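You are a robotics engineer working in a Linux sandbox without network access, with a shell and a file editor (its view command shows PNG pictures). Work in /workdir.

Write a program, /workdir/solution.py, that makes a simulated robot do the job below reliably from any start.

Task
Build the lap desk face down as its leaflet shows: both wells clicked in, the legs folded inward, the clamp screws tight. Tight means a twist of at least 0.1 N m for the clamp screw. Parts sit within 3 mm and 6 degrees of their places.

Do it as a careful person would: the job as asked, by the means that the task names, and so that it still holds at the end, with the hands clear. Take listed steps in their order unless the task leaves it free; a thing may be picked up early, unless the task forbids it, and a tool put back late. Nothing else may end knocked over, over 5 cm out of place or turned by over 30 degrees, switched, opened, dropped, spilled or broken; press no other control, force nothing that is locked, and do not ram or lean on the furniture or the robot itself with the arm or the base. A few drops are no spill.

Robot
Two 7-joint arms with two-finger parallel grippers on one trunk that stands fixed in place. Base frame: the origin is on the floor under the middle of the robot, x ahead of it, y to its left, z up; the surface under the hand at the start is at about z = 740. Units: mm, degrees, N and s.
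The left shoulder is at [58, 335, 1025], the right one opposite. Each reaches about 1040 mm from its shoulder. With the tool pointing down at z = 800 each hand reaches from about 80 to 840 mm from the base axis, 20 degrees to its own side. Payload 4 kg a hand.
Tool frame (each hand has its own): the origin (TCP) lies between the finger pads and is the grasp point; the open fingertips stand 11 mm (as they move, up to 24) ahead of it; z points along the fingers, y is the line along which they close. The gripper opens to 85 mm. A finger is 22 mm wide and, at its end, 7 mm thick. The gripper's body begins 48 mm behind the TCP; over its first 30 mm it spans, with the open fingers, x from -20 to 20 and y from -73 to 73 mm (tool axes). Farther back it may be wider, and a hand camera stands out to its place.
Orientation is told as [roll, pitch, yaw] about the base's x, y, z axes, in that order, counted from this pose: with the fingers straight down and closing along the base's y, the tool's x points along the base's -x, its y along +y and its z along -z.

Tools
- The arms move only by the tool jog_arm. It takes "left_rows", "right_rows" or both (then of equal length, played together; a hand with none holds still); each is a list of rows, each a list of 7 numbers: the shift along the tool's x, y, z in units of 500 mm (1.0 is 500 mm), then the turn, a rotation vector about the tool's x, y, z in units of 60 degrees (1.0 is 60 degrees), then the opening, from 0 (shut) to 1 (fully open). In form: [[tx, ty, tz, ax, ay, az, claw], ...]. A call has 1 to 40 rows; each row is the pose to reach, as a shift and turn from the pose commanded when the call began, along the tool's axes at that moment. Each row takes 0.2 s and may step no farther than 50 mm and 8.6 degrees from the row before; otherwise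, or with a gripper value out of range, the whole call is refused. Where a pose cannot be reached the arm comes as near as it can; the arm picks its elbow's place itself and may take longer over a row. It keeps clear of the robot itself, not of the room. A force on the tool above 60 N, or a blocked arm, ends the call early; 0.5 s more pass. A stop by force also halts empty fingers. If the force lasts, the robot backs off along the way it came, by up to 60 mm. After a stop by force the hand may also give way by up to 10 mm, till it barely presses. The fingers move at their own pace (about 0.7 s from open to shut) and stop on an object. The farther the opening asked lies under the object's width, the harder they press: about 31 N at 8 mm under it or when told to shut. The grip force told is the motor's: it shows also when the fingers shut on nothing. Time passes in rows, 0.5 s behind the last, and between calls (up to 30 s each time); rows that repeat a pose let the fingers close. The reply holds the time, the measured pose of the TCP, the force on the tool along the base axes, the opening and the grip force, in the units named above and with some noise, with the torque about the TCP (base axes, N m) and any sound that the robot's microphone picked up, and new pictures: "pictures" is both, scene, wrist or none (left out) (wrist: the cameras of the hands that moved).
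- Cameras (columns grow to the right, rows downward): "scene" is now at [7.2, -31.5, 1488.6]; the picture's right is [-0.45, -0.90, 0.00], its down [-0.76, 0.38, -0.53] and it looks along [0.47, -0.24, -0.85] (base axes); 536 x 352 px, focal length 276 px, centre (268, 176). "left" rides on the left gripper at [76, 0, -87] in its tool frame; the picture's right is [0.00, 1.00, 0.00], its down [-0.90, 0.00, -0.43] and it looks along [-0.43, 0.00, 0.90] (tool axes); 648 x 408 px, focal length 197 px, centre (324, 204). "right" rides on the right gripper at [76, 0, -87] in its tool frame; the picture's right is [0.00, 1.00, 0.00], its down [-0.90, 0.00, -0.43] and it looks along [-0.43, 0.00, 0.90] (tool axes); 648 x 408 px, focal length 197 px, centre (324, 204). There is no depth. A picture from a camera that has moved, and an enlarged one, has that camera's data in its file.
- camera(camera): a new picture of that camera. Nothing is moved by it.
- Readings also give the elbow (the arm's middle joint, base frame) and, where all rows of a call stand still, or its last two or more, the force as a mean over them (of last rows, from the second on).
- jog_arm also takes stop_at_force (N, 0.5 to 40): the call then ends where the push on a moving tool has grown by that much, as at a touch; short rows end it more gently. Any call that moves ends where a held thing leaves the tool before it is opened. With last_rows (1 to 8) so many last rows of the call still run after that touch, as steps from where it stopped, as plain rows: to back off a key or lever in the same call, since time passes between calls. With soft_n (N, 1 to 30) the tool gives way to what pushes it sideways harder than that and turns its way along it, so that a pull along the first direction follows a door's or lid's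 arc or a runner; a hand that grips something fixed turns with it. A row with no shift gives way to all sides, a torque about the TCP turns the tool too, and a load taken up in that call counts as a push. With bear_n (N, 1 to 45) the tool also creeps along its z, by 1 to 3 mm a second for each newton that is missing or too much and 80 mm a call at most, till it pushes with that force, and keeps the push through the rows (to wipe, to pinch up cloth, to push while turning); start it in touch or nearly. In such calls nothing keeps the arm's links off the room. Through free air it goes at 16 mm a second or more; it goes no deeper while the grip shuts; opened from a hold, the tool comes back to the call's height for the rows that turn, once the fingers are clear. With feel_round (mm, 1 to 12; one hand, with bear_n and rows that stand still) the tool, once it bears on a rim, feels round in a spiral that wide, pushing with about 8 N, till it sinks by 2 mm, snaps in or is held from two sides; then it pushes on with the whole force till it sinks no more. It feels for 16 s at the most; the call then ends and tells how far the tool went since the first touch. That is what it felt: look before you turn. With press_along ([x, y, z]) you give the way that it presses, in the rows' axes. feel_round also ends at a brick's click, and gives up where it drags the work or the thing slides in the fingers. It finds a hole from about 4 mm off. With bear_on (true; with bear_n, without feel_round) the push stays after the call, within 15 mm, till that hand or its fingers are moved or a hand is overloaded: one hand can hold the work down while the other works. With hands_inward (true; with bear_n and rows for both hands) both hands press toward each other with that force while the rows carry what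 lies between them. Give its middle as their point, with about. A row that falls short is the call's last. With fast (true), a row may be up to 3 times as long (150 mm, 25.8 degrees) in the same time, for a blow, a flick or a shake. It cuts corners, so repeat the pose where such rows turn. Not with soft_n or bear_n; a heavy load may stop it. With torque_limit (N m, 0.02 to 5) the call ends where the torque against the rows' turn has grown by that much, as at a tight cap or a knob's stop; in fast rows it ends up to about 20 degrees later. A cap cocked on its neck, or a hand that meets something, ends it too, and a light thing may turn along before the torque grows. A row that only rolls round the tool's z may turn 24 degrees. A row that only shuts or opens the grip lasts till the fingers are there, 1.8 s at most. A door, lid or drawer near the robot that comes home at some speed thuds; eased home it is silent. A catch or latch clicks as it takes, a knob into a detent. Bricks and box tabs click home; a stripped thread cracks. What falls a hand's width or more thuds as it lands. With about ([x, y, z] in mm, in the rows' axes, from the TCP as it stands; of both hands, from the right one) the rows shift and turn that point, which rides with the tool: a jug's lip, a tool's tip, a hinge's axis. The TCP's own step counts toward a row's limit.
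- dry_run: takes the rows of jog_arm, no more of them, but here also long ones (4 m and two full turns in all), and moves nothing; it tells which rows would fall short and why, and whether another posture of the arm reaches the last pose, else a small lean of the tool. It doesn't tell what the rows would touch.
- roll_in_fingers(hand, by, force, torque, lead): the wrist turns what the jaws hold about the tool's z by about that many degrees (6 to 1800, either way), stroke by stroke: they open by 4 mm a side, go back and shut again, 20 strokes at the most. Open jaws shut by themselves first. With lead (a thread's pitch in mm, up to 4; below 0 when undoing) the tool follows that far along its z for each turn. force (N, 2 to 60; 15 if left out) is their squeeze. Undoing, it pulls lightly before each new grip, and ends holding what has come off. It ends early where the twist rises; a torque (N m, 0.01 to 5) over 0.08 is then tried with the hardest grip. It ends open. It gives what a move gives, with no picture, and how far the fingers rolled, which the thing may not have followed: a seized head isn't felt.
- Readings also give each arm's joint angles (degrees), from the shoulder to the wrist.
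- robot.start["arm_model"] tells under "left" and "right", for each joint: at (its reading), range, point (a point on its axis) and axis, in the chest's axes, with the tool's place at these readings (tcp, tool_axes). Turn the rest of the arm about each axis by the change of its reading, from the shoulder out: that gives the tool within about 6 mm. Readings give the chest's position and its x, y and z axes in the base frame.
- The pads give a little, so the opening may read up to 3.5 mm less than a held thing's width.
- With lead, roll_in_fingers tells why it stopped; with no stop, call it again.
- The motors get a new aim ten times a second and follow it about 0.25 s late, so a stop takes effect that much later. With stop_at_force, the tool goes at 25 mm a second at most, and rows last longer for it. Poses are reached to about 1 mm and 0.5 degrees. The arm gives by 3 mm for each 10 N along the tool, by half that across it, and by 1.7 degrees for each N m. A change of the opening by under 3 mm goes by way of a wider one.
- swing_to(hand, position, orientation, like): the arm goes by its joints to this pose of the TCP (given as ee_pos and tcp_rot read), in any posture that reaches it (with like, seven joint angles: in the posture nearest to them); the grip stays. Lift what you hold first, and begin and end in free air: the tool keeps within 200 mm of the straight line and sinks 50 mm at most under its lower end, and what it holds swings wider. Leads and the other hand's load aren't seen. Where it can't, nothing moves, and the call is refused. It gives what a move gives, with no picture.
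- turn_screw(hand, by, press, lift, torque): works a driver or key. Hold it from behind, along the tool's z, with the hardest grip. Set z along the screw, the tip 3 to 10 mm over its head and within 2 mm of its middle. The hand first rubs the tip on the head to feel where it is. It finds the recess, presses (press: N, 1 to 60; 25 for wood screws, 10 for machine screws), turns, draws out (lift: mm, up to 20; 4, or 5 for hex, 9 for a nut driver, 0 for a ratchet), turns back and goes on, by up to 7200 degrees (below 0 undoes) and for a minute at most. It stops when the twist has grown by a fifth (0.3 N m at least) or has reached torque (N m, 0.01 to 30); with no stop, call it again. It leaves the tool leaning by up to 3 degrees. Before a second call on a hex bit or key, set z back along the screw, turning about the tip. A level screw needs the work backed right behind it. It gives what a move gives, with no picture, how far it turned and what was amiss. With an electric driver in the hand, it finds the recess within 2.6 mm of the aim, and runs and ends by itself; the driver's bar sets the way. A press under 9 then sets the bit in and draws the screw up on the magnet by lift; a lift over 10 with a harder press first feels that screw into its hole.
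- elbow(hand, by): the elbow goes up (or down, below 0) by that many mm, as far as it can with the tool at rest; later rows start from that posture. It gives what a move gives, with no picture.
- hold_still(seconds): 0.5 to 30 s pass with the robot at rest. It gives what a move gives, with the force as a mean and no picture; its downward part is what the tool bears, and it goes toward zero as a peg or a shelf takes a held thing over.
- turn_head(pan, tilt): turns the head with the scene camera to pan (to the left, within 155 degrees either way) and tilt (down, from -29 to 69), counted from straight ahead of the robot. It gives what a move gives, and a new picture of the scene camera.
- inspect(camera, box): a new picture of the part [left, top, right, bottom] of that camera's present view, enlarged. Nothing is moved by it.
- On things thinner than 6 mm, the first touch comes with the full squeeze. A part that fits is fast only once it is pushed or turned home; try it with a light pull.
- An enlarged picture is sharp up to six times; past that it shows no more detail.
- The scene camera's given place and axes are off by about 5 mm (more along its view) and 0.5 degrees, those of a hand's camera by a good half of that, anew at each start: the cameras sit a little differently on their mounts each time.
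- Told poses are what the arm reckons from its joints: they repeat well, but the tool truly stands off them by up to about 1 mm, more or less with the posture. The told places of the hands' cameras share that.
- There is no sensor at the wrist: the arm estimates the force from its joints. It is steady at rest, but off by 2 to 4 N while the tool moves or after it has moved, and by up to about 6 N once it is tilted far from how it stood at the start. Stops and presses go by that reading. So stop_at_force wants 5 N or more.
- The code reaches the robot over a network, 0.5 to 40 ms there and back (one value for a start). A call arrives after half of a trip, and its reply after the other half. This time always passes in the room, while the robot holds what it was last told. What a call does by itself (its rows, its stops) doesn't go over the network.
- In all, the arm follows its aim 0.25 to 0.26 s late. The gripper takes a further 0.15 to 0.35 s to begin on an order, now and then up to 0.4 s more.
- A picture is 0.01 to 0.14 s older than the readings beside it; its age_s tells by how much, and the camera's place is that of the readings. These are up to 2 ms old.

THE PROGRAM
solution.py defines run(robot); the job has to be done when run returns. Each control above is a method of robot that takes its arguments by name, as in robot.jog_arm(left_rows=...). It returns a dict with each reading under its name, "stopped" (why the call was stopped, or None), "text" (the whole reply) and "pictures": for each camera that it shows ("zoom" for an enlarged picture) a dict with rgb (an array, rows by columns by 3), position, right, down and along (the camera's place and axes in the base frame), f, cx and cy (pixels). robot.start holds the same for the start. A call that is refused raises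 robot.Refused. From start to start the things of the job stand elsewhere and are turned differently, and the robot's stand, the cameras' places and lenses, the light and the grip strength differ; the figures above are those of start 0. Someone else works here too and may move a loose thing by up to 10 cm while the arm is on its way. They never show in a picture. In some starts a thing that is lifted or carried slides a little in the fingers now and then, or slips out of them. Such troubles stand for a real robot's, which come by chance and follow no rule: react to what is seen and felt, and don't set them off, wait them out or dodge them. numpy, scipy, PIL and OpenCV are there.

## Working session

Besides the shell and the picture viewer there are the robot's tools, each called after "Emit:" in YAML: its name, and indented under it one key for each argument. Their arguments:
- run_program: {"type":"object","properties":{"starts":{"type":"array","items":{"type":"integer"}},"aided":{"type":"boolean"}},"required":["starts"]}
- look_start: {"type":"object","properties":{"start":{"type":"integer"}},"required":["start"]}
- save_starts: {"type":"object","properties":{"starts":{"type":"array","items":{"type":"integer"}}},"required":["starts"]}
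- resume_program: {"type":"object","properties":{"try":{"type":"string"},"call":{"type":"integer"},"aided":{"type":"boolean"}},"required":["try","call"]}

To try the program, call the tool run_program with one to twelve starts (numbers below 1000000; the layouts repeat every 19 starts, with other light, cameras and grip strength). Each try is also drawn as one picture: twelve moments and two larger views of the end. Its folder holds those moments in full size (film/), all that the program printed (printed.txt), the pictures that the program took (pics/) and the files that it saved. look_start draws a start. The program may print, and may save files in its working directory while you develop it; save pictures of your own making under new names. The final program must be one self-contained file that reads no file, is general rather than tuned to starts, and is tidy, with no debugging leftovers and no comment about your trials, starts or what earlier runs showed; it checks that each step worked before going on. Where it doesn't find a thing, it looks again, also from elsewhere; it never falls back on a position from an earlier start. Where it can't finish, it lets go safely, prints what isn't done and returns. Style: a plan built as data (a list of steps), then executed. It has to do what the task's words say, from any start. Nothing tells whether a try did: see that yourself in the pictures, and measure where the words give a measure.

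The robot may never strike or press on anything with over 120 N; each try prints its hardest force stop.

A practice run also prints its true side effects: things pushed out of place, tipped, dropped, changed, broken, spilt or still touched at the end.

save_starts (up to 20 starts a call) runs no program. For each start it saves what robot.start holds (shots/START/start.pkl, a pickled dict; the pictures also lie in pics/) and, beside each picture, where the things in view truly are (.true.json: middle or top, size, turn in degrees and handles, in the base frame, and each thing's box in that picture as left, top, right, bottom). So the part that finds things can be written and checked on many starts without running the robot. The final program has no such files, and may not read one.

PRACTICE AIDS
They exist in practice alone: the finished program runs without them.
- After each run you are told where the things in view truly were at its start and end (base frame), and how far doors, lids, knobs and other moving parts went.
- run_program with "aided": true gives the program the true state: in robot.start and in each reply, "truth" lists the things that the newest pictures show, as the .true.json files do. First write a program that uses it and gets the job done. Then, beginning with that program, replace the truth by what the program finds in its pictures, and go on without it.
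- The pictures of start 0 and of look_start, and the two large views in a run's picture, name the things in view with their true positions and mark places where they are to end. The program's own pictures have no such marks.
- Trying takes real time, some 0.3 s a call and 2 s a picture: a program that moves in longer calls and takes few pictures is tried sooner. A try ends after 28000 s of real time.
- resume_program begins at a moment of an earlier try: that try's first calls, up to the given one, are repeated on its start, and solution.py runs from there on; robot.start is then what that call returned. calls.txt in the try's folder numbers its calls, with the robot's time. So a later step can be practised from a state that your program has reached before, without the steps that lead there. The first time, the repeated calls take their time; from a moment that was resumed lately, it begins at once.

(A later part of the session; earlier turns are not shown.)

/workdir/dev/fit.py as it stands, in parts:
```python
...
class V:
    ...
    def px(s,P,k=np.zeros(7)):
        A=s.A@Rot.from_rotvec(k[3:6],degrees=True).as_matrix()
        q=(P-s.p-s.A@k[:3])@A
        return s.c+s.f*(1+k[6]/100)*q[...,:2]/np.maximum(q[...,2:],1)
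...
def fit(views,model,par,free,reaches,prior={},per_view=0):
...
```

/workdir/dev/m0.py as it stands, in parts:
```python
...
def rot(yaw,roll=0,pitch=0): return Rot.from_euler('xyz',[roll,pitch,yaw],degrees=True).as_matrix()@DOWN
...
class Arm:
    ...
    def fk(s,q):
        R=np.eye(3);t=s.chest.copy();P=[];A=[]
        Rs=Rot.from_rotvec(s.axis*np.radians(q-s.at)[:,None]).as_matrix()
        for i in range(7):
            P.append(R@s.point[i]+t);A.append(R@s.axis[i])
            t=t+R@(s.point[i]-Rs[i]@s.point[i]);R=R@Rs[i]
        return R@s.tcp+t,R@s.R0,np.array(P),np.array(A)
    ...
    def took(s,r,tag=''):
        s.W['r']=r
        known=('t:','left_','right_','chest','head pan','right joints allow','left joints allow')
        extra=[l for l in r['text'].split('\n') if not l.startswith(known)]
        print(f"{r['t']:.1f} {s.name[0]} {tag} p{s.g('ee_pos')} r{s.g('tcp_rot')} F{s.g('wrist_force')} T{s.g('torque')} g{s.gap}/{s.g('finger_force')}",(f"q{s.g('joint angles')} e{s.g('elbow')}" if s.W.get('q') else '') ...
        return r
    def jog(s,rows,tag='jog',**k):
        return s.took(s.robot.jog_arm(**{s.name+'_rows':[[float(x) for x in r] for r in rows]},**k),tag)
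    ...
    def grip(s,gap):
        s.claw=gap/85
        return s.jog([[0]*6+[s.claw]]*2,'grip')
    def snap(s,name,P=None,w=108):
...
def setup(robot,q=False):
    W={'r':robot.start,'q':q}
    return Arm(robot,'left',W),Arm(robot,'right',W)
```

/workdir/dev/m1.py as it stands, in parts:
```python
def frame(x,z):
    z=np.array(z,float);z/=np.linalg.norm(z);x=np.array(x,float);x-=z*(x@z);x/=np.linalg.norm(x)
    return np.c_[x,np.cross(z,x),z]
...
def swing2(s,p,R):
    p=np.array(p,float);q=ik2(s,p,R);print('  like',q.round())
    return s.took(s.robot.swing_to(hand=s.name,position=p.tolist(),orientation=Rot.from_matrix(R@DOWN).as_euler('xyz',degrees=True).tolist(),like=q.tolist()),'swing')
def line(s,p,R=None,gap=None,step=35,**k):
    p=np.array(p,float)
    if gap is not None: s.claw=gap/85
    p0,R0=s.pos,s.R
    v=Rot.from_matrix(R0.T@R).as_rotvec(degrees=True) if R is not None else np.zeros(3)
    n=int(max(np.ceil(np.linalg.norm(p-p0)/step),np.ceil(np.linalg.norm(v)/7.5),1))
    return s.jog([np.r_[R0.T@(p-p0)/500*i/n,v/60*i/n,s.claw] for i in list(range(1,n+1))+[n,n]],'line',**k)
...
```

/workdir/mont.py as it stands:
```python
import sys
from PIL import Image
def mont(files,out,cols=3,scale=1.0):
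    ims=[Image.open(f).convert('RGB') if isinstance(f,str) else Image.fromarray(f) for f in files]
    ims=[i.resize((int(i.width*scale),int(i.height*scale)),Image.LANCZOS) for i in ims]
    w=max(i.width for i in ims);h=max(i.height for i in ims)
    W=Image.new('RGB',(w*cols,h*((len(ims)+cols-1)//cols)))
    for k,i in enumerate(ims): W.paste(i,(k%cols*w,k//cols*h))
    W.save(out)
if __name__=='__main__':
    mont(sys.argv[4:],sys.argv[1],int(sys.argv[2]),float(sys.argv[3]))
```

Emit:
resume_program:
  try: "015_start0"
  call: 271
  aided: true

```text
start 0: the program ran to its end; ended at 423 s after 19 calls; force stops 0; side effects: ld driver is still touched; picture: runs/017_start0/film.png
truly, at the start (base frame, mm): desk board middle [336.0, -109.0, 755.0], turned -94.0 degrees; folding leg middle [335.0, -434.0, 745.0], turned -115.0 degrees; folding leg middle [612.0, -414.0, 745.0], turned -103.0 degrees; leg clamp middle [389.0, 153.0, 744.0], turned 158.0 degrees; leg clamp middle [522.0, -94.0, 744.0], turned -7.0 degrees; leg clamp middle [507.0, 103.0, 744.0], turned 104.0 degrees; leg clamp middle [611.0, 143.0, 744.0], turned -54.0 degrees; clamp screw middle [465.0, 117.0, 751.0], turned 125.0 degrees; clamp screw middle [663.0, -279.0, 751.0], turned -66.0 degrees; clamp screw middle [503.0, 0.0, 751.0], turned 69.0 degrees; clamp screw middle [627.0, -212.0, 751.0], turned 61.0 degrees; pen well middle [535.0, -247.0, 753.0], turned 98.0 degrees; crayon well middle [536.0, -169.0, 752.0], turned -85.0 degrees; bangle middle [525.0, 250.0, 747.0], turned 130.0 degrees; bangle middle [520.0, 345.0, 747.0], turned -150.0 degrees; bangle middle [620.0, 250.0, 747.0], turned -173.0 degrees
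truly, at the end (base frame, mm): desk board middle [331.0, -109.0, 755.0], turned -94.0 degrees; folding leg middle [335.0, -434.0, 745.0], turned -115.0 degrees; folding leg middle [618.0, -417.0, 745.0], turned -103.0 degrees; leg clamp middle [389.0, 153.0, 744.0], turned 158.0 degrees; leg clamp middle [393.0, 27.0, 767.0], turned -93.0 degrees; leg clamp middle [507.0, 103.0, 744.0], turned 104.0 degrees; leg clamp middle [611.0, 143.0, 744.0], turned -54.0 degrees; clamp screw middle [663.0, -279.0, 751.0], turned -66.0 degrees; clamp screw middle [394.0, 40.0, 766.0], turned -177.0 degrees; clamp screw middle [627.0, -212.0, 751.0], turned 61.0 degrees; pen well middle [623.0, -262.0, 753.0], turned 102.0 degrees; crayon well middle [337.0, -31.0, 756.0], turned -94.0 degrees; assembly screwdriver middle [451.0, 10.0, 927.0], turned 89.0 degrees; bangle middle [525.0, 250.0, 747.0], turned 130.0 degrees; bangle middle [520.0, 345.0, 747.0], turned -150.0 degrees; bangle middle [620.0, 250.0, 747.0], turned -173.0 degrees
3.0, -24.3, 86.5, 5.3, 82.0, 77.2] e[149.1, -354.9, 1434.8]
  like [  2.  54.   0. 117. -92.  90.  -9.]
402.0 l swing p[449.9, 13.4, 959.9] r[159.5, -90.0, 110.7] F[-4.8, 4.2, 3.5] T[0.04, -0.12, 0.39] g32.4/30.6 q[0.8, 54.3, -0.1, 117.1, -91.1, 89.9, -8.5] e[401.8, 330.0, 1270.0]
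   TRUTH [(' board', [331.0, -109.0, 755.0], -94.0, 0), ('driver', [450.0, 9.0, 928.0], 88.0, 79)]
   TRUTH [(' board', [331.0, -109.0, 755.0], -94.0, 0), ('driver', [450.0, 9.0, 928.0], 88.0, 79)]
  like [  41.   28.   -0.   63.    0.   89. -131.]
413.2 r swing p[449.8, -0.2, 1078.1] r[0.2, -0.2, 90.2] F[-0.9, -0.6, -1.9] T[0.17, -0.25, 0.0] g85.2/0.0 q[41.3, 27.8, 2.5, 63.9, -1.5, 88.3, -128.9] e[211.1, -203.8, 1397.1]
414.5 r grip p[449.8, -0.2, 1078.1] r[0.2, -0.3, 90.2] F[-0.5, -0.7, -2.4] T[0.2, -0.13, 0.0] g55.2/0.1 q[41.3, 27.8, 2.5, 63.9, -1.5, 88.3, -128.9] e[210.8, -205.0, 1397.1]
   TRUTH [(' board', [331.0, -109.0, 755.0], -94.0, 0), ('driver', [450.0, 9.0, 928.0], 88.0, 79)]
416.7 r line p[450.6, -0.5, 1001.9] r[0.0, 0.2, 89.8] F[0.4, -0.5, -0.6] T[0.1, 0.09, 0.02] g55.2/0.1 q[40.7, 29.5, 1.0, 75.1, -0.4, 75.5, -129.9] e[221.0, -199.0, 1391.0]
418.2 r grip p[449.9, -0.5, 1002.3] r[0.1, 0.2, 89.8] F[-0.8, 0.6, -2.0] T[-0.02, 0.09, -0.06] g34.5/30.7 q[40.7, 29.5, 1.0, 75.1, -0.4, 75.6, -129.9] e[221.0, -199.0, 1391.0]
   TRUTH [(' board', [331.0, -109.0, 755.0], -94.0, 0), (' screw', [394.0, 40.0, 766.0], -177.0, 0), ('driver', [450.0, 9.0, 928.0], 89.0, 79)]
419.6 l grip p[450.1, 13.4, 959.9] r[-171.5, -90.0, 81.7] F[-3.9, 4.3, 4.0] T[-0.05, -0.13, 0.39] g60.0/0.1 q[0.8, 54.3, -0.1, 117.1, -91.1, 89.9, -8.6] e[401.8, 330.0, 1270.0]
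420.9 l line p[450.5, 73.1, 959.7] r[-85.6, -90.0, -4.5] F[-3.1, 2.4, 3.9] T[-0.11, -0.22, 0.14] g60.0/0.0 q[-5.7, 54.3, 3.0, 116.2, -83.0, 93.6, -9.2] e[400.0, 368.7, 1270.0]
   TRUTH [(' board', [331.0, -109.0, 755.0], -94.0, 0), (' screw', [394.0, 40.0, 766.0], -177.0, 0), ('driver', [451.0, 10.0, 927.0], 89.0, 79)]
423.1 l line p[449.9, 273.2, 960.2] r[-68.9, -90.0, -21.2] F[-3.9, 3.7, 4.0] T[-0.06, -0.11, 0.3] g60.0/0.0 q[-31.3, 56.9, 2.7, 102.3, -59.5, 102.9, -16.7] e[359.1, 518.0, 1254.1]
   TRUTH [(' board', [331.0, -109.0, 755.0], -94.0, 0), (' screw', [394.0, 40.0, 766.0], -177.0, 0), ('driver', [451.0, 10.0, 927.0], 89.0, 79)]
```

```bash
cd /workdir; python3 mont.py v/a.png 3 .7 runs/017_start0/{a3,a4,a5,a6,a7,a8,a9,b0,b1}.png; python3 -c "
import pickle
for f in ['015_start0/a2','017_start0/a3']: print([t for t in pickle.load(open('runs/%s.pkl'%f,'rb'))['truth'] if 'driver' in t['name']])"
```

```text
[{'name': 'assembly screwdriver', 'centre': [646.0, -75.0, 835.0], 'size': [204.0, 34.0, 31.0], 'yaw': -85.0, 'tilt': 0, 'foot_top_z': [820.0, 851.0], 'handles': [[642.0, -19.0, 835.0]]}]
[{'name': 'assembly screwdriver', 'centre': [450.0, 9.0, 928.0], 'size': [204.0, 34.0, 31.0], 'yaw': 88.0, 'tilt': 79, 'foot_top_z': [824.0, 1031.0], 'handles': [[450.0, -2.0, 983.0]]}]
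```

View /workdir/v/a.png

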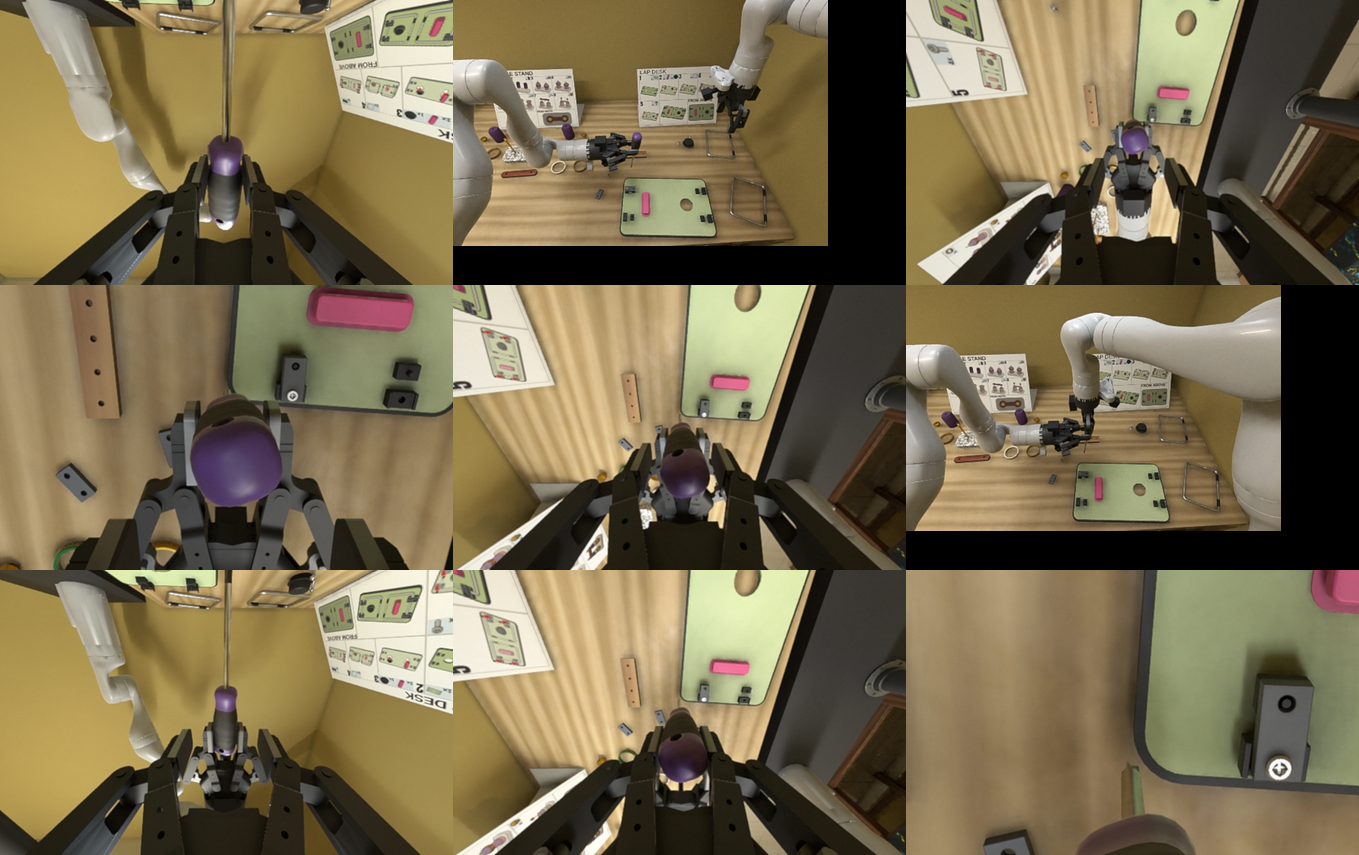

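```bash
cd /workdir && grep -n swing runs/017_start0/calls.txt | tail -2; cat > dev/e.py <<'E'
import warnings;warnings.simplefilter('ignore')
def run(robot):
    L,R=setup(robot,False)
    def tr(c):
        T=[t for t in c['truth'] if 'screw' in t['name'] and t['centre'][2]>752 or 'board' in t['name']]
        print('   TRUTH',[(t['name'][-6:],t['centre'],t['yaw'],t['tilt'],t.get('handles')) for t in T])
    def scene(n):
        c=robot.camera(camera='scene');cv2.imwrite(n+'.png',c['pictures']['scene']['rgb'][...,::-1]);tr(c)
    H=np.array([450,0,960.]);MB=rot(180)
    R.swing2(H+[0,0,68+50],MB);R.grip(55);tr(R.snap('a5'));R.snap('a6',H,200)
    R.line(H+[0,0,68-26],MB,step=15);R.snap('a7');R.grip(0);scene('a8');L.grip(60);L.line(L.pos+[0,120,-30]);tr(L.snap('a9'));R.snap('b0');R.snap('b1',R.pos-[0,0,176])
    L.line(L.pos+[0,140,30]);scene('b2')
E
cat dev/m0.py dev/m1.py dev/e.py > solution.py
```

```text
273:273 402.0 s swing_to
276:276 413.2 s swing_to
```

Emit:
resume_program:
  try: "017_start0"
  call: 273
  aided: true

```text
start 0: the program ran to its end; ended at 419 s after 15 calls; force stops 0; side effects: ld driver is still touched; picture: runs/018_start0/film.png
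truly, at the start (base frame, mm): desk board middle [336.0, -109.0, 755.0], turned -94.0 degrees; folding leg middle [335.0, -434.0, 745.0], turned -115.0 degrees; folding leg middle [612.0, -414.0, 745.0], turned -103.0 degrees; leg clamp middle [389.0, 153.0, 744.0], turned 158.0 degrees; leg clamp middle [522.0, -94.0, 744.0], turned -7.0 degrees; leg clamp middle [507.0, 103.0, 744.0], turned 104.0 degrees; leg clamp middle [611.0, 143.0, 744.0], turned -54.0 degrees; clamp screw middle [465.0, 117.0, 751.0], turned 125.0 degrees; clamp screw middle [663.0, -279.0, 751.0], turned -66.0 degrees; clamp screw middle [503.0, 0.0, 751.0], turned 69.0 degrees; clamp screw middle [627.0, -212.0, 751.0], turned 61.0 degrees; pen well middle [535.0, -247.0, 753.0], turned 98.0 degrees; crayon well middle [536.0, -169.0, 752.0], turned -85.0 degrees; bangle middle [525.0, 250.0, 747.0], turned 130.0 degrees; bangle middle [520.0, 345.0, 747.0], turned -150.0 degrees; bangle middle [620.0, 250.0, 747.0], turned -173.0 degrees
truly, at the end (base frame, mm): desk board middle [331.0, -109.0, 755.0], turned -94.0 degrees; folding leg middle [335.0, -434.0, 745.0], turned -115.0 degrees; folding leg middle [618.0, -417.0, 745.0], turned -103.0 degrees; leg clamp middle [389.0, 153.0, 744.0], turned 158.0 degrees; leg clamp middle [393.0, 27.0, 767.0], turned -93.0 degrees; leg clamp middle [507.0, 103.0, 744.0], turned 104.0 degrees; leg clamp middle [611.0, 143.0, 744.0], turned -54.0 degrees; clamp screw middle [465.0, 117.0, 751.0], turned 125.0 degrees; clamp screw middle [663.0, -279.0, 751.0], turned -66.0 degrees; clamp screw middle [394.0, 40.0, 766.0], turned -177.0 degrees; clamp screw middle [627.0, -212.0, 751.0], turned 61.0 degrees; pen well middle [623.0, -262.0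, 753.0], turned 102.0 degrees; crayon well middle [337.0, -31.0, 756.0], turned -94.0 degrees; assembly screwdriver middle [449.0, 4.0, 926.0], turned 83.0 degrees; bangle middle [525.0, 250.0, 747.0], turned 130.0 degrees; bangle middle [520.0, 345.0, 747.0], turned -150.0 degrees
  like [ 41.  28.  -0.  63.  -0.  89. -41.]
408.6 r swing p[450.3, -0.0, 1078.1] r[-0.1, 0.1, 179.9] F[0.3, 0.6, -1.0] T[0.07, 0.09, -0.14] g85.2/0.1 
410.1 r grip p[450.3, -0.1, 1078.1] r[-0.1, 0.1, 180.0] F[0.6, 0.4, -1.0] T[0.07, 0.12, -0.08] g55.2/0.0 
   TRUTH [(' board', [331.0, -109.0, 755.0], -94.0, 0, None), ('driver', [450.0, 9.0, 928.0], 88.0, 79, [[450.0, -2.0, 983.0]])]
412.3 r line p[449.4, -0.2, 1001.7] r[0.0, 0.0, 180.0] F[0.9, -0.2, -1.4] T[0.16, 0.18, 0.0] g55.2/0.0 
413.9 r grip p[450.0, -1.4, 1002.5] r[0.2, 0.0, 180.0] F[-0.9, -3.6, -1.2] T[0.13, -0.05, 0.02] g33.9/31.3 
   TRUTH [(' board', [331.0, -109.0, 755.0], -94.0, 0, None), (' screw', [394.0, 40.0, 766.0], -177.0, 0, None), ('driver', [450.0, 10.0, 927.0], 88.0, 80, [[450.0, 0.0, 983.0]])]
415.2 l grip p[450.2, 12.8, 959.3] r[155.5, -90.0, 114.7] F[-2.8, 6.0, 3.2] T[-0.23, -0.04, 0.18] g60.0/0.1 
416.9 l line p[450.2, 133.0, 929.9] r[163.1, -90.0, 107.0] F[-3.5, 4.6, 2.9] T[-0.31, -0.13, 0.33] g60.0/0.0 
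   TRUTH [(' board', [331.0, -109.0, 755.0], -94.0, 0, None), (' screw', [394.0, 40.0, 766.0], -177.0, 0, None), ('driver', [449.0, 4.0, 927.0], 83.0, 87, [[449.0, 0.0, 983.0]])]
418.9 l line p[450.5, 273.0, 960.1] r[134.5, -90.0, 135.9] F[-2.2, 3.6, 5.2] T[0.14, -0.16, 0.01] g60.0/0.1 
   TRUTH [(' board', [331.0, -109.0, 755.0], -94.0, 0, None), (' screw', [394.0, 40.0, 766.0], -177.0, 0, None), ('driver', [449.0, 4.0, 926.0], 83.0, 87, [[449.0, 0.0, 983.0]])]
```

```bash
cd /workdir && cat > t.py <<'E'
exec(open('dev/fit.py').read())
ims=[]
for f in ['d1','d2','d3','d6']:
    v=V(f'runs/014_start0/{f}.pkl')
    s,w=np.meshgrid(np.arange(-10,215,1/6),np.arange(-25,25,1/6))
    a=np.radians(-85);d=np.array([np.cos(a),np.sin(a),0]);n=np.array([d[1],-d[0],0])
    P=np.array([677,-76,755.3])+(s[...,None]-102)*d+w[...,None]*n
    uv=v.px(P,np.array([-1.5,.7,1,0,0,0,0])).astype('f4')
    im=cv2.remap(v.rgb,uv[...,0],uv[...,1],cv2.INTER_CUBIC)
    im=(255*(im/255)**.6).astype('u1')
    for k in range(0,211,10): im[:12,(k+10)*6]=255;cv2.putText(im,str(k),((k+10)*6-8,24),0,.35,(255,255,255))
    for k in range(-20,21,5): im[(k+25)*6,::12]=(255,255,0)
    ims.append(im)
cv2.imwrite('v/a.png',np.vstack(ims)[...,::-1])
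E
python3 t.py
```

```text
(no output)
```

View /workdir/v/a.png

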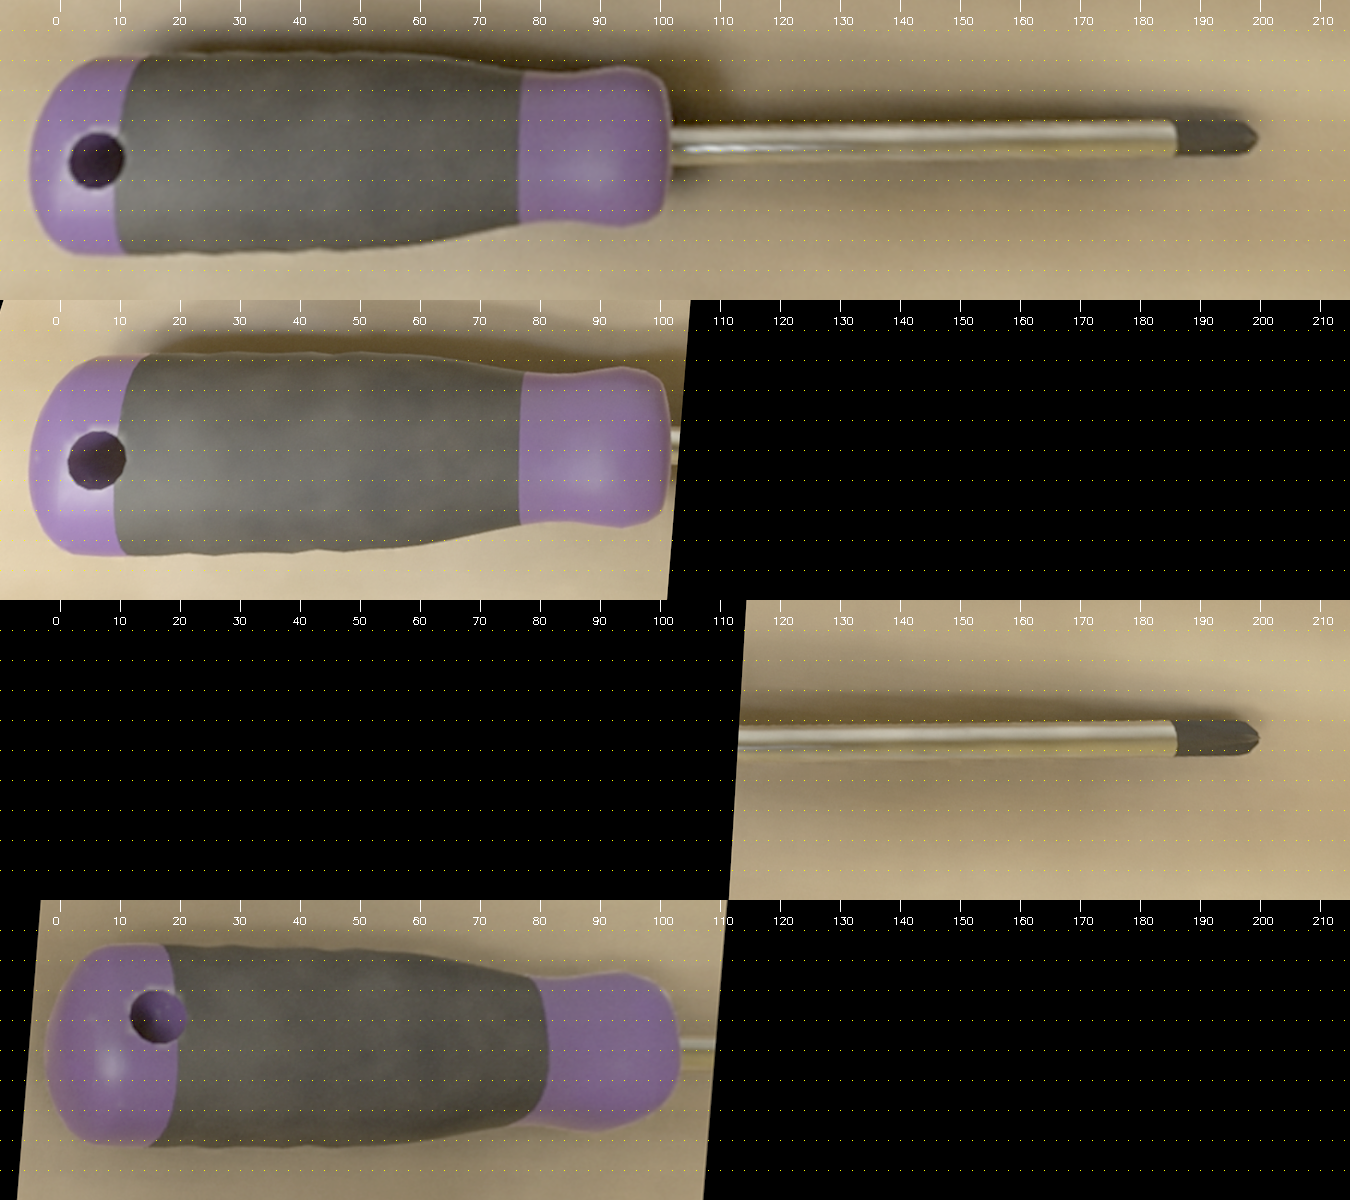

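```bash
cd /workdir
cat > t.py <<'E'
import pickle,numpy as np
np.set_printoptions(precision=1,suppress=True,linewidth=200)
exec(open('dev/m0.py').read());exec(open('dev/m1.py').read())
class Rb: start=pickle.load(open('shots/0/start.pkl','rb'))
L,R=setup(Rb)
qa=np.array([34.2, 57.9, -1.5, 49.5, 6.8, 66.5, 47.9]);qb=np.array([0.8, 54.3, -0.1, 117.1, -91.1, 89.9, -8.5])
for t in np.linspace(0,1,11):
    p,M,_,_=L.fk(qa+(qb-qa)*t);print(p,p+M@[136,0,13],p+M@[-68,0,13])
E
python3 t.py
cat > dev/e.py <<'E'
import warnings;warnings.simplefilter('ignore')
def run(robot):
    L,R=setup(robot,False)
    def tr(c):
        T=[t for t in c['truth'] if 'screw' in t['name'] and t['centre'][2]>752 or 'board' in t['name']]
        print('   TRUTH',[(t['name'][-6:],t['centre'],t['yaw'],t['tilt'],t.get('handles')) for t in T])
        for t in T:
            if 'driver' in t['name']: return np.array(t['centre']),np.array(t['handles'][0])
    def scene(n):
        c=robot.camera(camera='scene');cv2.imwrite(n+'.png',c['pictures']['scene']['rgb'][...,::-1]);return tr(c)
    H=np.array([450,0,960.]);MB=rot(180)
    L.line(L.pos,Rot.from_euler('x',-11,degrees=True).as_matrix()@L.R);c,h=tr(L.snap('a4'));H=(c+h)/2;H[2]=c[2]+102
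    R.swing2(H+[0,0,50],MB);R.grip(50);R.snap('a5')
    R.line(H+[0,0,-27],MB,step=15);R.grip(0);L.grip(60);L.line(L.pos+[0,120,-30]);tr(L.snap('a9'));R.snap('b0');R.snap('b1',R.pos-[0,0,177])
    L.line(L.pos+[0,140,30]);R.W['q']=1
    R.swing2([394,39.6,776+177+12],rot(0));R.snap('b2',R.pos-[0,0,177]);scene('b3');tr(L.snap('b4'))
E
cat dev/m0.py dev/m1.py dev/e.py > solution.py
```

```text
[641.4 -42.6 848.1] [ 654.5 -178.   835.6] [637.6  25.3 835.1]
[584.7 -16.9 815.6] [ 624.1 -147.2  804.1] [563.5  47.5 801.9]
[527.5  -0.2 799.1] [ 592.1 -119.2  781.1] [489.9  57.1 789.4]
[474.9   7.6 797.4] [559.9 -94.7 766.3] [423.9  54.4 795.9]
[431.3   7.6 808.4] [529.1 -74.1 759. ] [371.8  41.6 818.3]
[400.3   2.3 829.2] [501.  -57.5 758.8] [338.2  22.3 852.3]
[383.9  -5.3 856.3] [477.5 -44.3 764.7] [325.6   1.5 892.9]
[382.7 -11.4 886.1] [460.  -33.6 775.7] [333.9 -15.7 935.1]
[395.4 -12.3 915.3] [449.5 -24.  790.4] [360.8 -24.1 974.1]
[419.3  -4.8 940.8] [446.5 -13.4 807.1] [ 401.6  -19.5 1006.1]
[450.3  13.5 960.2] [450.6   0.2 824.3] [ 450.3    0.7 1028.3]
```

Emit:
resume_program:
  try: "017_start0"
  call: 273
  aided: true

```text
start 0: the program ran to its end; ended at 430 s after 17 calls; force stops 0; side effects: ld driver is still touched; picture: runs/019_start0/film.png
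truly, at the start (base frame, mm): desk board middle [336.0, -109.0, 755.0], turned -94.0 degrees; folding leg middle [335.0, -434.0, 745.0], turned -115.0 degrees; folding leg middle [612.0, -414.0, 745.0], turned -103.0 degrees; leg clamp middle [389.0, 153.0, 744.0], turned 158.0 degrees; leg clamp middle [522.0, -94.0, 744.0], turned -7.0 degrees; leg clamp middle [507.0, 103.0, 744.0], turned 104.0 degrees; leg clamp middle [611.0, 143.0, 744.0], turned -54.0 degrees; clamp screw middle [465.0, 117.0, 751.0], turned 125.0 degrees; clamp screw middle [663.0, -279.0, 751.0], turned -66.0 degrees; clamp screw middle [503.0, 0.0, 751.0], turned 69.0 degrees; clamp screw middle [627.0, -212.0, 751.0], turned 61.0 degrees; pen well middle [535.0, -247.0, 753.0], turned 98.0 degrees; crayon well middle [536.0, -169.0, 752.0], turned -85.0 degrees; bangle middle [525.0, 250.0, 747.0], turned 130.0 degrees; bangle middle [520.0, 345.0, 747.0], turned -150.0 degrees; bangle middle [620.0, 250.0, 747.0], turned -173.0 degrees
truly, at the end (base frame, mm): desk board middle [331.0, -109.0, 755.0], turned -94.0 degrees; folding leg middle [335.0, -434.0, 745.0], turned -115.0 degrees; folding leg middle [618.0, -417.0, 745.0], turned -103.0 degrees; leg clamp middle [389.0, 153.0, 744.0], turned 158.0 degrees; leg clamp middle [393.0, 27.0, 767.0], turned -93.0 degrees; leg clamp middle [507.0, 103.0, 744.0], turned 104.0 degrees; clamp screw middle [465.0, 117.0, 751.0], turned 125.0 degrees; clamp screw middle [394.0, 40.0, 766.0], turned -177.0 degrees; clamp screw middle [627.0, -212.0, 751.0], turned 61.0 degrees; pen well middle [623.0, -262.0, 753.0], turned 102.0 degrees; crayon well middle [337.0, -31.0, 756.0], turned -94.0 degrees; assembly screwdriver middle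 [394.0, 37.0, 889.0], turned -90.0 degrees; bangle middle [525.0, 250.0, 747.0], turned 130.0 degrees; bangle middle [520.0, 345.0, 747.0], turned -150.0 degrees; bangle middle [620.0, 250.0, 747.0], turned -173.0 degrees; bangle middle [615.0, 345.0, 747.0], turned 107.0 degrees
403.3 l line p[449.8, 13.6, 960.0] r[-179.7, -79.2, 89.7] F[-2.3, 4.0, 4.7] T[0.18, -0.12, 0.12] g32.4/30.8 
   TRUTH [(' board', [331.0, -109.0, 755.0], -94.0, 0, None), ('driver', [450.0, 4.0, 929.0], 70.0, 89, [[450.0, 2.0, 985.0]])]
  like [ 41.  29.  -0.  62.  -0.  89. -41.]
410.0 r swing p[450.1, 2.7, 1081.2] r[-0.1, -0.2, -179.7] F[-0.1, -0.8, 0.4] T[0.23, 0.01, 0.13] g85.2/0.1 
411.5 r grip p[450.4, 3.3, 1081.1] r[-0.1, 0.1, 179.9] F[-0.5, 0.2, 0.9] T[0.0, -0.02, -0.01] g50.4/0.0 
413.6 r line p[449.8, 2.9, 1003.3] r[-0.1, 0.1, 179.9] F[-0.5, -0.4, -1.9] T[0.12, -0.18, 0.06] g50.4/0.1 
415.6 r grip p[449.8, 2.7, 1003.6] r[0.0, 0.1, 179.9] F[-0.4, -0.1, -1.1] T[0.04, -0.12, 0.04] g32.1/30.6 
417.0 l grip p[449.8, 13.6, 960.1] r[-179.7, -79.2, 89.7] F[-4.6, 6.8, 2.8] T[-0.22, 0.05, 0.5] g60.0/0.0 
418.7 l line p[450.1, 133.2, 929.7] r[-179.7, -79.2, 89.7] F[-2.8, 4.7, 4.2] T[0.0, -0.08, 0.12] g60.0/0.1 
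   TRUTH [(' board', [331.0, -109.0, 755.0], -94.0, 0, None), ('driver', [450.0, 5.0, 929.0], 80.0, 88, [[450.0, 3.0, 985.0]])]
420.7 l line p[449.7, 273.4, 959.3] r[-179.5, -79.2, 89.5] F[-3.6, 3.7, 3.4] T[-0.18, -0.09, 0.23] g60.0/0.0 
  like [ 48.  30.  -0.  82.  -0.  69. 132.]
430.1 r swing p[394.3, 39.6, 964.5] r[0.0, -0.1, 0.0] F[0.2, -0.1, -1.0] T[0.29, -0.02, 0.0] g31.5/28.7 q[49.1, 29.3, 2.0, 82.7, -0.9, 68.0, 133.0] e[199.3, -178.0, 1392.1]
   TRUTH [(' board', [331.0, -109.0, 755.0], -94.0, 0, None), (' screw', [394.0, 40.0, 766.0], -177.0, 0, None), ('driver', [394.0, 37.0, 889.0], -90.0, 88, [[394.0, 40.0, 946.0]])]
   TRUTH [(' board', [331.0, -109.0, 755.0], -94.0, 0, None), (' screw', [394.0, 40.0, 766.0], -177.0, 0, None), ('driver', [394.0, 37.0, 889.0], -90.0, 88, [[394.0, 40.0, 946.0]])]
```

```bash
cd /workdir; tail -1 runs/019_start0/calls.txt; python3 mont.py v/a.png 3 .7 runs/019_start0/{a5,b0,b1,b2,b3,b4}.png
```

```text
290 430.2 s camera
```

View /workdir/v/a.png

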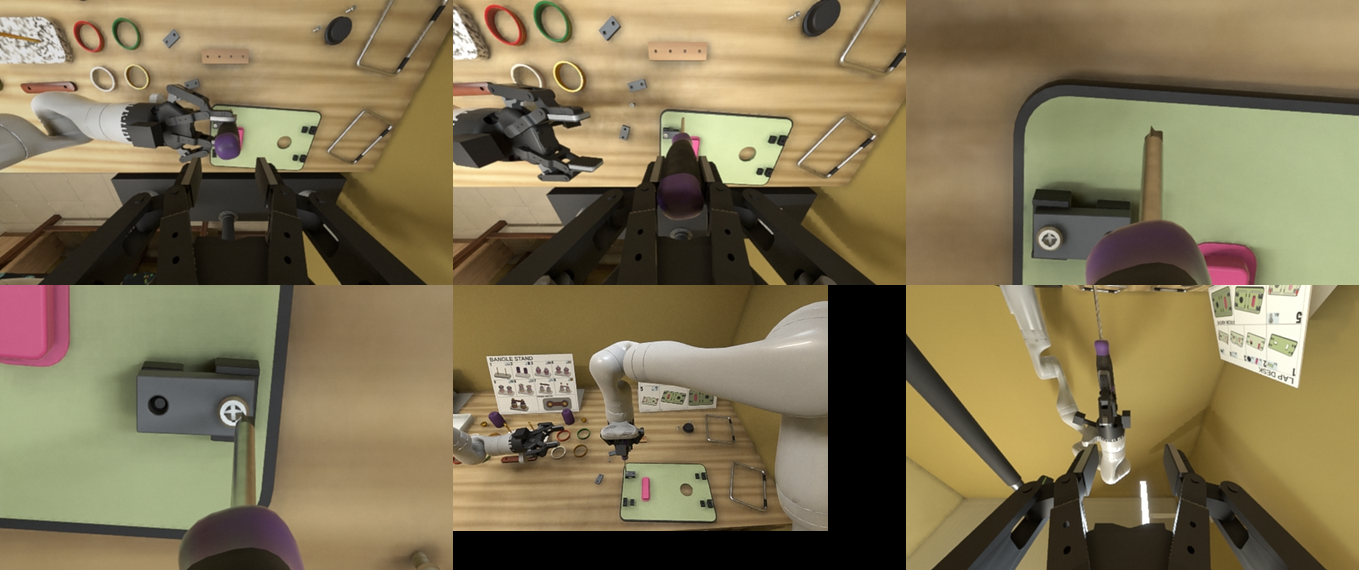

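```bash
cd /workdir && cat > dev/e.py <<'E'
import warnings;warnings.simplefilter('ignore')
def run(robot):
    L,R=setup(robot,True)
    def tr(c):
        T=[t for t in c['truth'] if 'screw' in t['name'] and t['centre'][2]>752 or 'board' in t['name']]
        print('   TRUTH',[(t['name'][-6:],t['centre'],t['yaw'],t['tilt'],t.get('handles')) for t in T])
    R.line([394,35.4,960.5],rot(0));tr(R.snap('b0',R.pos-[0,0,177]))
    for i,tq in enumerate((.1,.2,.3,.5)):
        R.took(robot.turn_screw(hand='right',by=720,press=10,lift=4,torque=tq),'SCREW');tr(R.snap('b%d'%(i+1),R.pos-[0,0,177]))
E
cat dev/m0.py dev/m1.py dev/e.py > solution.py
```

```text
(no output)
```

Emit:
resume_program:
  try: "019_start0"
  call: 287
  aided: true

```text
start 0: the program ran to its end; ended at 480 s after 10 calls; force stops 0; side effects: ld driver is still touched; picture: runs/020_start0/film.png
truly, at the start (base frame, mm): desk board middle [336.0, -109.0, 755.0], turned -94.0 degrees; folding leg middle [335.0, -434.0, 745.0], turned -115.0 degrees; folding leg middle [612.0, -414.0, 745.0], turned -103.0 degrees; leg clamp middle [389.0, 153.0, 744.0], turned 158.0 degrees; leg clamp middle [522.0, -94.0, 744.0], turned -7.0 degrees; leg clamp middle [507.0, 103.0, 744.0], turned 104.0 degrees; leg clamp middle [611.0, 143.0, 744.0], turned -54.0 degrees; clamp screw middle [465.0, 117.0, 751.0], turned 125.0 degrees; clamp screw middle [663.0, -279.0, 751.0], turned -66.0 degrees; clamp screw middle [503.0, 0.0, 751.0], turned 69.0 degrees; clamp screw middle [627.0, -212.0, 751.0], turned 61.0 degrees; pen well middle [535.0, -247.0, 753.0], turned 98.0 degrees; crayon well middle [536.0, -169.0, 752.0], turned -85.0 degrees; bangle middle [525.0, 250.0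, 747.0], turned 130.0 degrees; bangle middle [520.0, 345.0, 747.0], turned -150.0 degrees; bangle middle [620.0, 250.0, 747.0], turned -173.0 degrees
truly, at the end (base frame, mm): desk board middle [331.0, -109.0, 755.0], turned -94.0 degrees; folding leg middle [335.0, -434.0, 745.0], turned -115.0 degrees; leg clamp middle [389.0, 153.0, 744.0], turned 158.0 degrees; leg clamp middle [393.0, 27.0, 767.0], turned -93.0 degrees; leg clamp middle [507.0, 103.0, 744.0], turned 104.0 degrees; clamp screw middle [465.0, 117.0, 751.0], turned 125.0 degrees; clamp screw middle [394.0, 40.0, 765.0], turned 26.0 degrees; pen well middle [623.0, -262.0, 753.0], turned 102.0 degrees; crayon well middle [337.0, -31.0, 756.0], turned -94.0 degrees; assembly screwdriver middle [394.0, 42.0, 875.0], turned 123.0 degrees; bangle middle [525.0, 250.0, 747.0], turned 130.0 degrees; bangle middle [520.0, 345.0, 747.0], turned -150.0 degrees; screw holder middle [572.0, 9.0, 746.0], turned -90.0 degrees; bangle middle [620.0, 250.0, 747.0], turned -173.0 degrees; bangle middle [615.0, 345.0, 747.0], turned 107.0 degrees; carrying bar middle [500.0, 510.0, 746.0], turned -88.0 degrees
431.2 r line p[393.4, 35.3, 960.7] r[0.0, -0.1, 0.0] F[0.7, -0.1, -0.2] T[0.23, 0.18, -0.05] g31.5/28.5 q[48.7, 29.1, 1.9, 83.8, -0.9, 67.1, 133.3] e[199.1, -180.0, 1391.8]
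   TRUTH [(' board', [331.0, -109.0, 755.0], -94.0, 0, None), (' screw', [394.0, 40.0, 766.0], -177.0, 0, None), ('driver', [394.0, 33.0, 886.0], -90.0, 88, [[394.0, 35.0, 942.0]])]
453.9 r SCREW p[393.3, 40.2, 950.0] r[-0.8, -0.6, -133.5] F[0.3, 1.8, 0.5] T[-0.14, 0.1, 0.0] g31.5/28.3 q[64.6, 32.0, 28.0, 84.2, -16.3, 68.5, 12.5] e[161.9, -129.2, 1380.1] turned: 114.0 stopped: the twist has grown
   TRUTH [(' board', [331.0, -109.0, 755.0], -94.0, 0, None), (' screw', [394.0, 40.0, 765.0], 64.0, 0, None), ('driver', [390.0, 42.0, 875.0], 148.0, 87, [[393.0, 40.0, 931.0]])]
464.2 r SCREW p[395.9, 40.5, 949.9] r[-1.0, -1.2, -146.0] F[0.1, -0.3, 0.7] T[0.17, 0.01, -0.01] g31.2/27.6 q[64.8, 32.7, 29.6, 83.3, -17.7, 69.6, 1.3] e[163.1, -124.2, 1377.0] turned: 5.0 stopped: the twist has grown
   TRUTH [(' board', [331.0, -109.0, 755.0], -94.0, 0, None), (' screw', [394.0, 40.0, 765.0], 54.0, 0, None), ('driver', [392.0, 43.0, 875.0], 147.0, 86, [[395.0, 41.0, 931.0]])]
471.7 r SCREW p[396.2, 38.9, 949.9] r[-1.3, -1.0, -155.9] F[-1.0, -0.6, 1.0] T[0.25, 0.01, 0.0] g31.2/27.6 q[65.3, 32.3, 30.6, 84.3, -18.6, 68.9, -7.5] e[160.9, -126.0, 1379.1] turned: 4.0 stopped: the twist has grown
   TRUTH [(' board', [331.0, -109.0, 755.0], -94.0, 0, None), (' screw', [394.0, 40.0, 765.0], 40.0, 0, None), ('driver', [393.0, 42.0, 875.0], 133.0, 86, [[396.0, 39.0, 931.0]])]
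479.5 r SCREW p[397.2, 38.2, 949.9] r[-1.3, -1.2, -171.3] F[-0.4, 0.8, 1.4] T[0.09, -0.11, -0.07] g31.2/28.1 q[66.4, 32.6, 32.9, 84.6, -20.1, 69.0, -21.5] e[158.0, -122.0, 1378.1] turned: 4.0 stopped: the twist has grown
   TRUTH [(' board', [331.0, -109.0, 755.0], -94.0, 0, None), (' screw', [394.0, 40.0, 765.0], 26.0, 0, None), ('driver', [394.0, 42.0, 875.0], 123.0, 86, [[397.0, 38.0, 931.0]])]
```

```bash
cd /workdir
cat > dev/e.py <<'E'
import warnings;warnings.simplefilter('ignore')
def run(robot):
    L,R=setup(robot,True)
    def tr(c):
        T=[t for t in c['truth'] if 'screw' in t['name'] and t['centre'][2]>752 or 'board' in t['name']]
        print('   TRUTH',[(t['name'][-6:],t['centre'],t['yaw'],t['tilt']) for t in T])
    for i,k in enumerate((dict(by=-1000),dict(by=2000,torque=.3),dict(by=200,torque=.7),dict(by=200,torque=1.))):
        R.took(robot.turn_screw(hand='right',press=10,lift=4,**k),'SCREW');tr(R.snap('b%d'%(i+1),R.pos-[0,0,177]))
    R.line(R.pos+[0,0,20]);R.took(robot.elbow(hand='right',by=200),'ELBOW')
E
cat dev/m0.py dev/m1.py dev/e.py > solution.py; grep turn_screw runs/020_start0/calls.txt
```

```text
290 453.9 s turn_screw
292 464.2 s turn_screw
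294 471.7 s turn_screw
296 479.5 s turn_screw
```

Emit:
resume_program:
  try: "020_start0"
  call: 288
  aided: true

```text
start 0: the program ran to its end; ended at 683 s after 10 calls; force stops 0; side effects: ld driver is still touched; picture: runs/021_start0/film.png
truly, at the start (base frame, mm): desk board middle [336.0, -109.0, 755.0], turned -94.0 degrees; folding leg middle [335.0, -434.0, 745.0], turned -115.0 degrees; folding leg middle [612.0, -414.0, 745.0], turned -103.0 degrees; leg clamp middle [389.0, 153.0, 744.0], turned 158.0 degrees; leg clamp middle [522.0, -94.0, 744.0], turned -7.0 degrees; leg clamp middle [507.0, 103.0, 744.0], turned 104.0 degrees; leg clamp middle [611.0, 143.0, 744.0], turned -54.0 degrees; clamp screw middle [465.0, 117.0, 751.0], turned 125.0 degrees; clamp screw middle [663.0, -279.0, 751.0], turned -66.0 degrees; clamp screw middle [503.0, 0.0, 751.0], turned 69.0 degrees; clamp screw middle [627.0, -212.0, 751.0], turned 61.0 degrees; pen well middle [535.0, -247.0, 753.0], turned 98.0 degrees; crayon well middle [536.0, -169.0, 752.0], turned -85.0 degrees; bangle middle [525.0, 250.0, 747.0], turned 130.0 degrees; bangle middle [520.0, 345.0, 747.0], turned -150.0 degrees; bangle middle [620.0, 250.0, 747.0], turned -173.0 degrees
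truly, at the end (base frame, mm): desk board middle [331.0, -109.0, 755.0], turned -94.0 degrees; folding leg middle [335.0, -434.0, 745.0], turned -115.0 degrees; folding leg middle [618.0, -417.0, 745.0], turned -103.0 degrees; leg clamp middle [389.0, 153.0, 744.0], turned 158.0 degrees; leg clamp middle [393.0, 27.0, 767.0], turned -96.0 degrees; leg clamp middle [507.0, 103.0, 744.0], turned 104.0 degrees; leg clamp middle [611.0, 143.0, 744.0], turned -54.0 degrees; clamp screw middle [465.0, 117.0, 751.0], turned 125.0 degrees; clamp screw middle [394.0, 40.0, 766.0], turned -36.0 degrees; clamp screw middle [627.0, -212.0, 751.0], turned 61.0 degrees; pen well middle [623.0, -262.0, 753.0], turned 102.0 degrees; crayon well middle [337.0, -31.0, 756.0], turned -94.0 degrees; assembly screwdriver middle [392.0, 33.0, 896.0], turned 12.0 degrees; bangle middle [525.0, 250.0, 747.0], turned 130.0 degrees; bangle middle [520.0, 345.0, 747.0], turned -150.0 degrees; bangle middle [620.0, 250.0, 747.0], turned -173.0 degrees
510.1 r SCREW p[387.0, 28.7, 953.2] r[-0.7, -1.3, 59.7] F[-0.9, -1.1, -0.5] T[0.28, -0.03, -0.03] g30.9/26.5 q[24.9, 32.4, -36.7, 87.2, 21.2, 66.0, 174.1] e[264.1, -243.0, 1382.0] turned: -191.0
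   TRUTH [(' board', [331.0, -109.0, 755.0], -94.0, 0), (' screw', [394.0, 40.0, 766.0], -36.0, 0), ('driver', [392.0, 28.0, 878.0], -1.0, 86)]
572.8 r SCREW p[387.3, 32.9, 949.2] r[-0.4, -0.7, -33.7] F[-0.1, 0.4, -0.1] T[0.23, -0.06, 0.02] g30.9/26.3 q[19.2, 38.8, -51.1, 84.6, 31.6, 72.0, 72.2] e[308.0, -252.2, 1355.9] turned: 0.0 stopped: the bit has found no recess
   TRUTH [(' board', [331.0, -109.0, 755.0], -94.0, 0), (' screw', [394.0, 40.0, 766.0], -36.0, 0), ('driver', [387.0, 28.0, 874.0], -99.0, 86)]
635.4 r SCREW p[388.7, 32.4, 949.1] r[-0.8, -0.6, -72.7] F[0.6, 0.3, 0.4] T[0.13, 0.12, 0.0] g30.0/24.7 q[13.3, 46.5, -66.8, 83.4, 42.5, 79.1, 25.1] e[355.0, -270.0, 1319.2] turned: 0.0 stopped: the bit has found no recess
   TRUTH [(' board', [331.0, -109.0, 755.0], -94.0, 0), (' screw', [394.0, 40.0, 766.0], -36.0, 0), ('driver', [385.0, 27.0, 874.0], -130.0, 85)]
679.5 r SCREW p[387.0, 32.7, 954.2] r[-0.3, -0.5, 72.3] F[-0.5, -0.5, 4.3] T[0.07, 0.07, 0.04] g30.0/29.9 q[11.0, 68.1, -101.9, 84.9, 69.2, 102.6, 151.8] e[443.0, -269.0, 1186.8] turned: 0.0 stopped: the bit has found no recess
   TRUTH [(' board', [331.0, -109.0, 755.0], -94.0, 0), (' screw', [394.0, 40.0, 766.0], -36.0, 0), ('driver', [392.0, 33.0, 879.0], 12.0, 86)]
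680.7 r line p[387.0, 32.3, 971.1] r[-0.2, -0.5, 72.3] F[0.0, 0.1, -1.6] T[0.14, 0.05, 0.04] g30.0/29.7 q[11.2, 66.5, -102.4, 83.1, 67.9, 103.7, 152.7] e[438.9, -268.9, 1197.9]
682.8 r ELBOW p[387.1, 32.3, 971.1] r[-0.2, -0.5, 72.3] F[-0.3, -0.5, -1.8] T[0.33, 0.08, -0.01] g30.0/30.3 q[13.8, 41.5, -62.9, 83.2, 37.5, 77.3, 173.7] e[328.9, -272.9, 1343.0] right hand out of reach, approached as far as the arm can: row 1
```

```bash
cd /workdir && cat > dev/e.py <<'E'
import warnings;warnings.simplefilter('ignore')
def run(robot):
    L,R=setup(robot,False)
    def ang():
        c=robot.inspect(camera='right',box=[270,140,378,208])
        T=[t for t in c['truth'] if 'clamp screw' in t['name'] and t['centre'][2]>752 or 'board' in t['name']]
        return [(t['yaw'],t['centre'][:2]) for t in T]
    def turn(a,step,**k):
        n=int(np.ceil(abs(a)/step));M=R.R;ax=M.T@[0,0,-1];tip=M.T@(np.array([394,39.8,774])-R.pos)
        r=robot.jog_arm(right_rows=[[0,0,0,*map(float,ax*a*i/n/60),0] for i in range(1,n+1)],about=tip.tolist(),bear_n=10,**k);R.W['r']=r
        return r['stopped'] and r['stopped'][:14],r['right_tcp_rot'][2],r['right_torque'][2],r['right_ee_pos'][2],'crack' in r['text']
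    R.jog([[0]*7]*5,bear_n=10)
    for lim in (.1,.15,.2,.3,.4,.1,.15,.2,.3,.4,.6,.1,.15,.2,.3,.8):
        b=turn(-(35+lim*60),6);a0=ang()
        print(lim,b,a0,'->',turn(100,2.5,torque_limit=lim),ang())
        turn(-lim*70,6)
E
cat dev/m0.py dev/m1.py dev/e.py > solution.py
```

```text
(no output)
```

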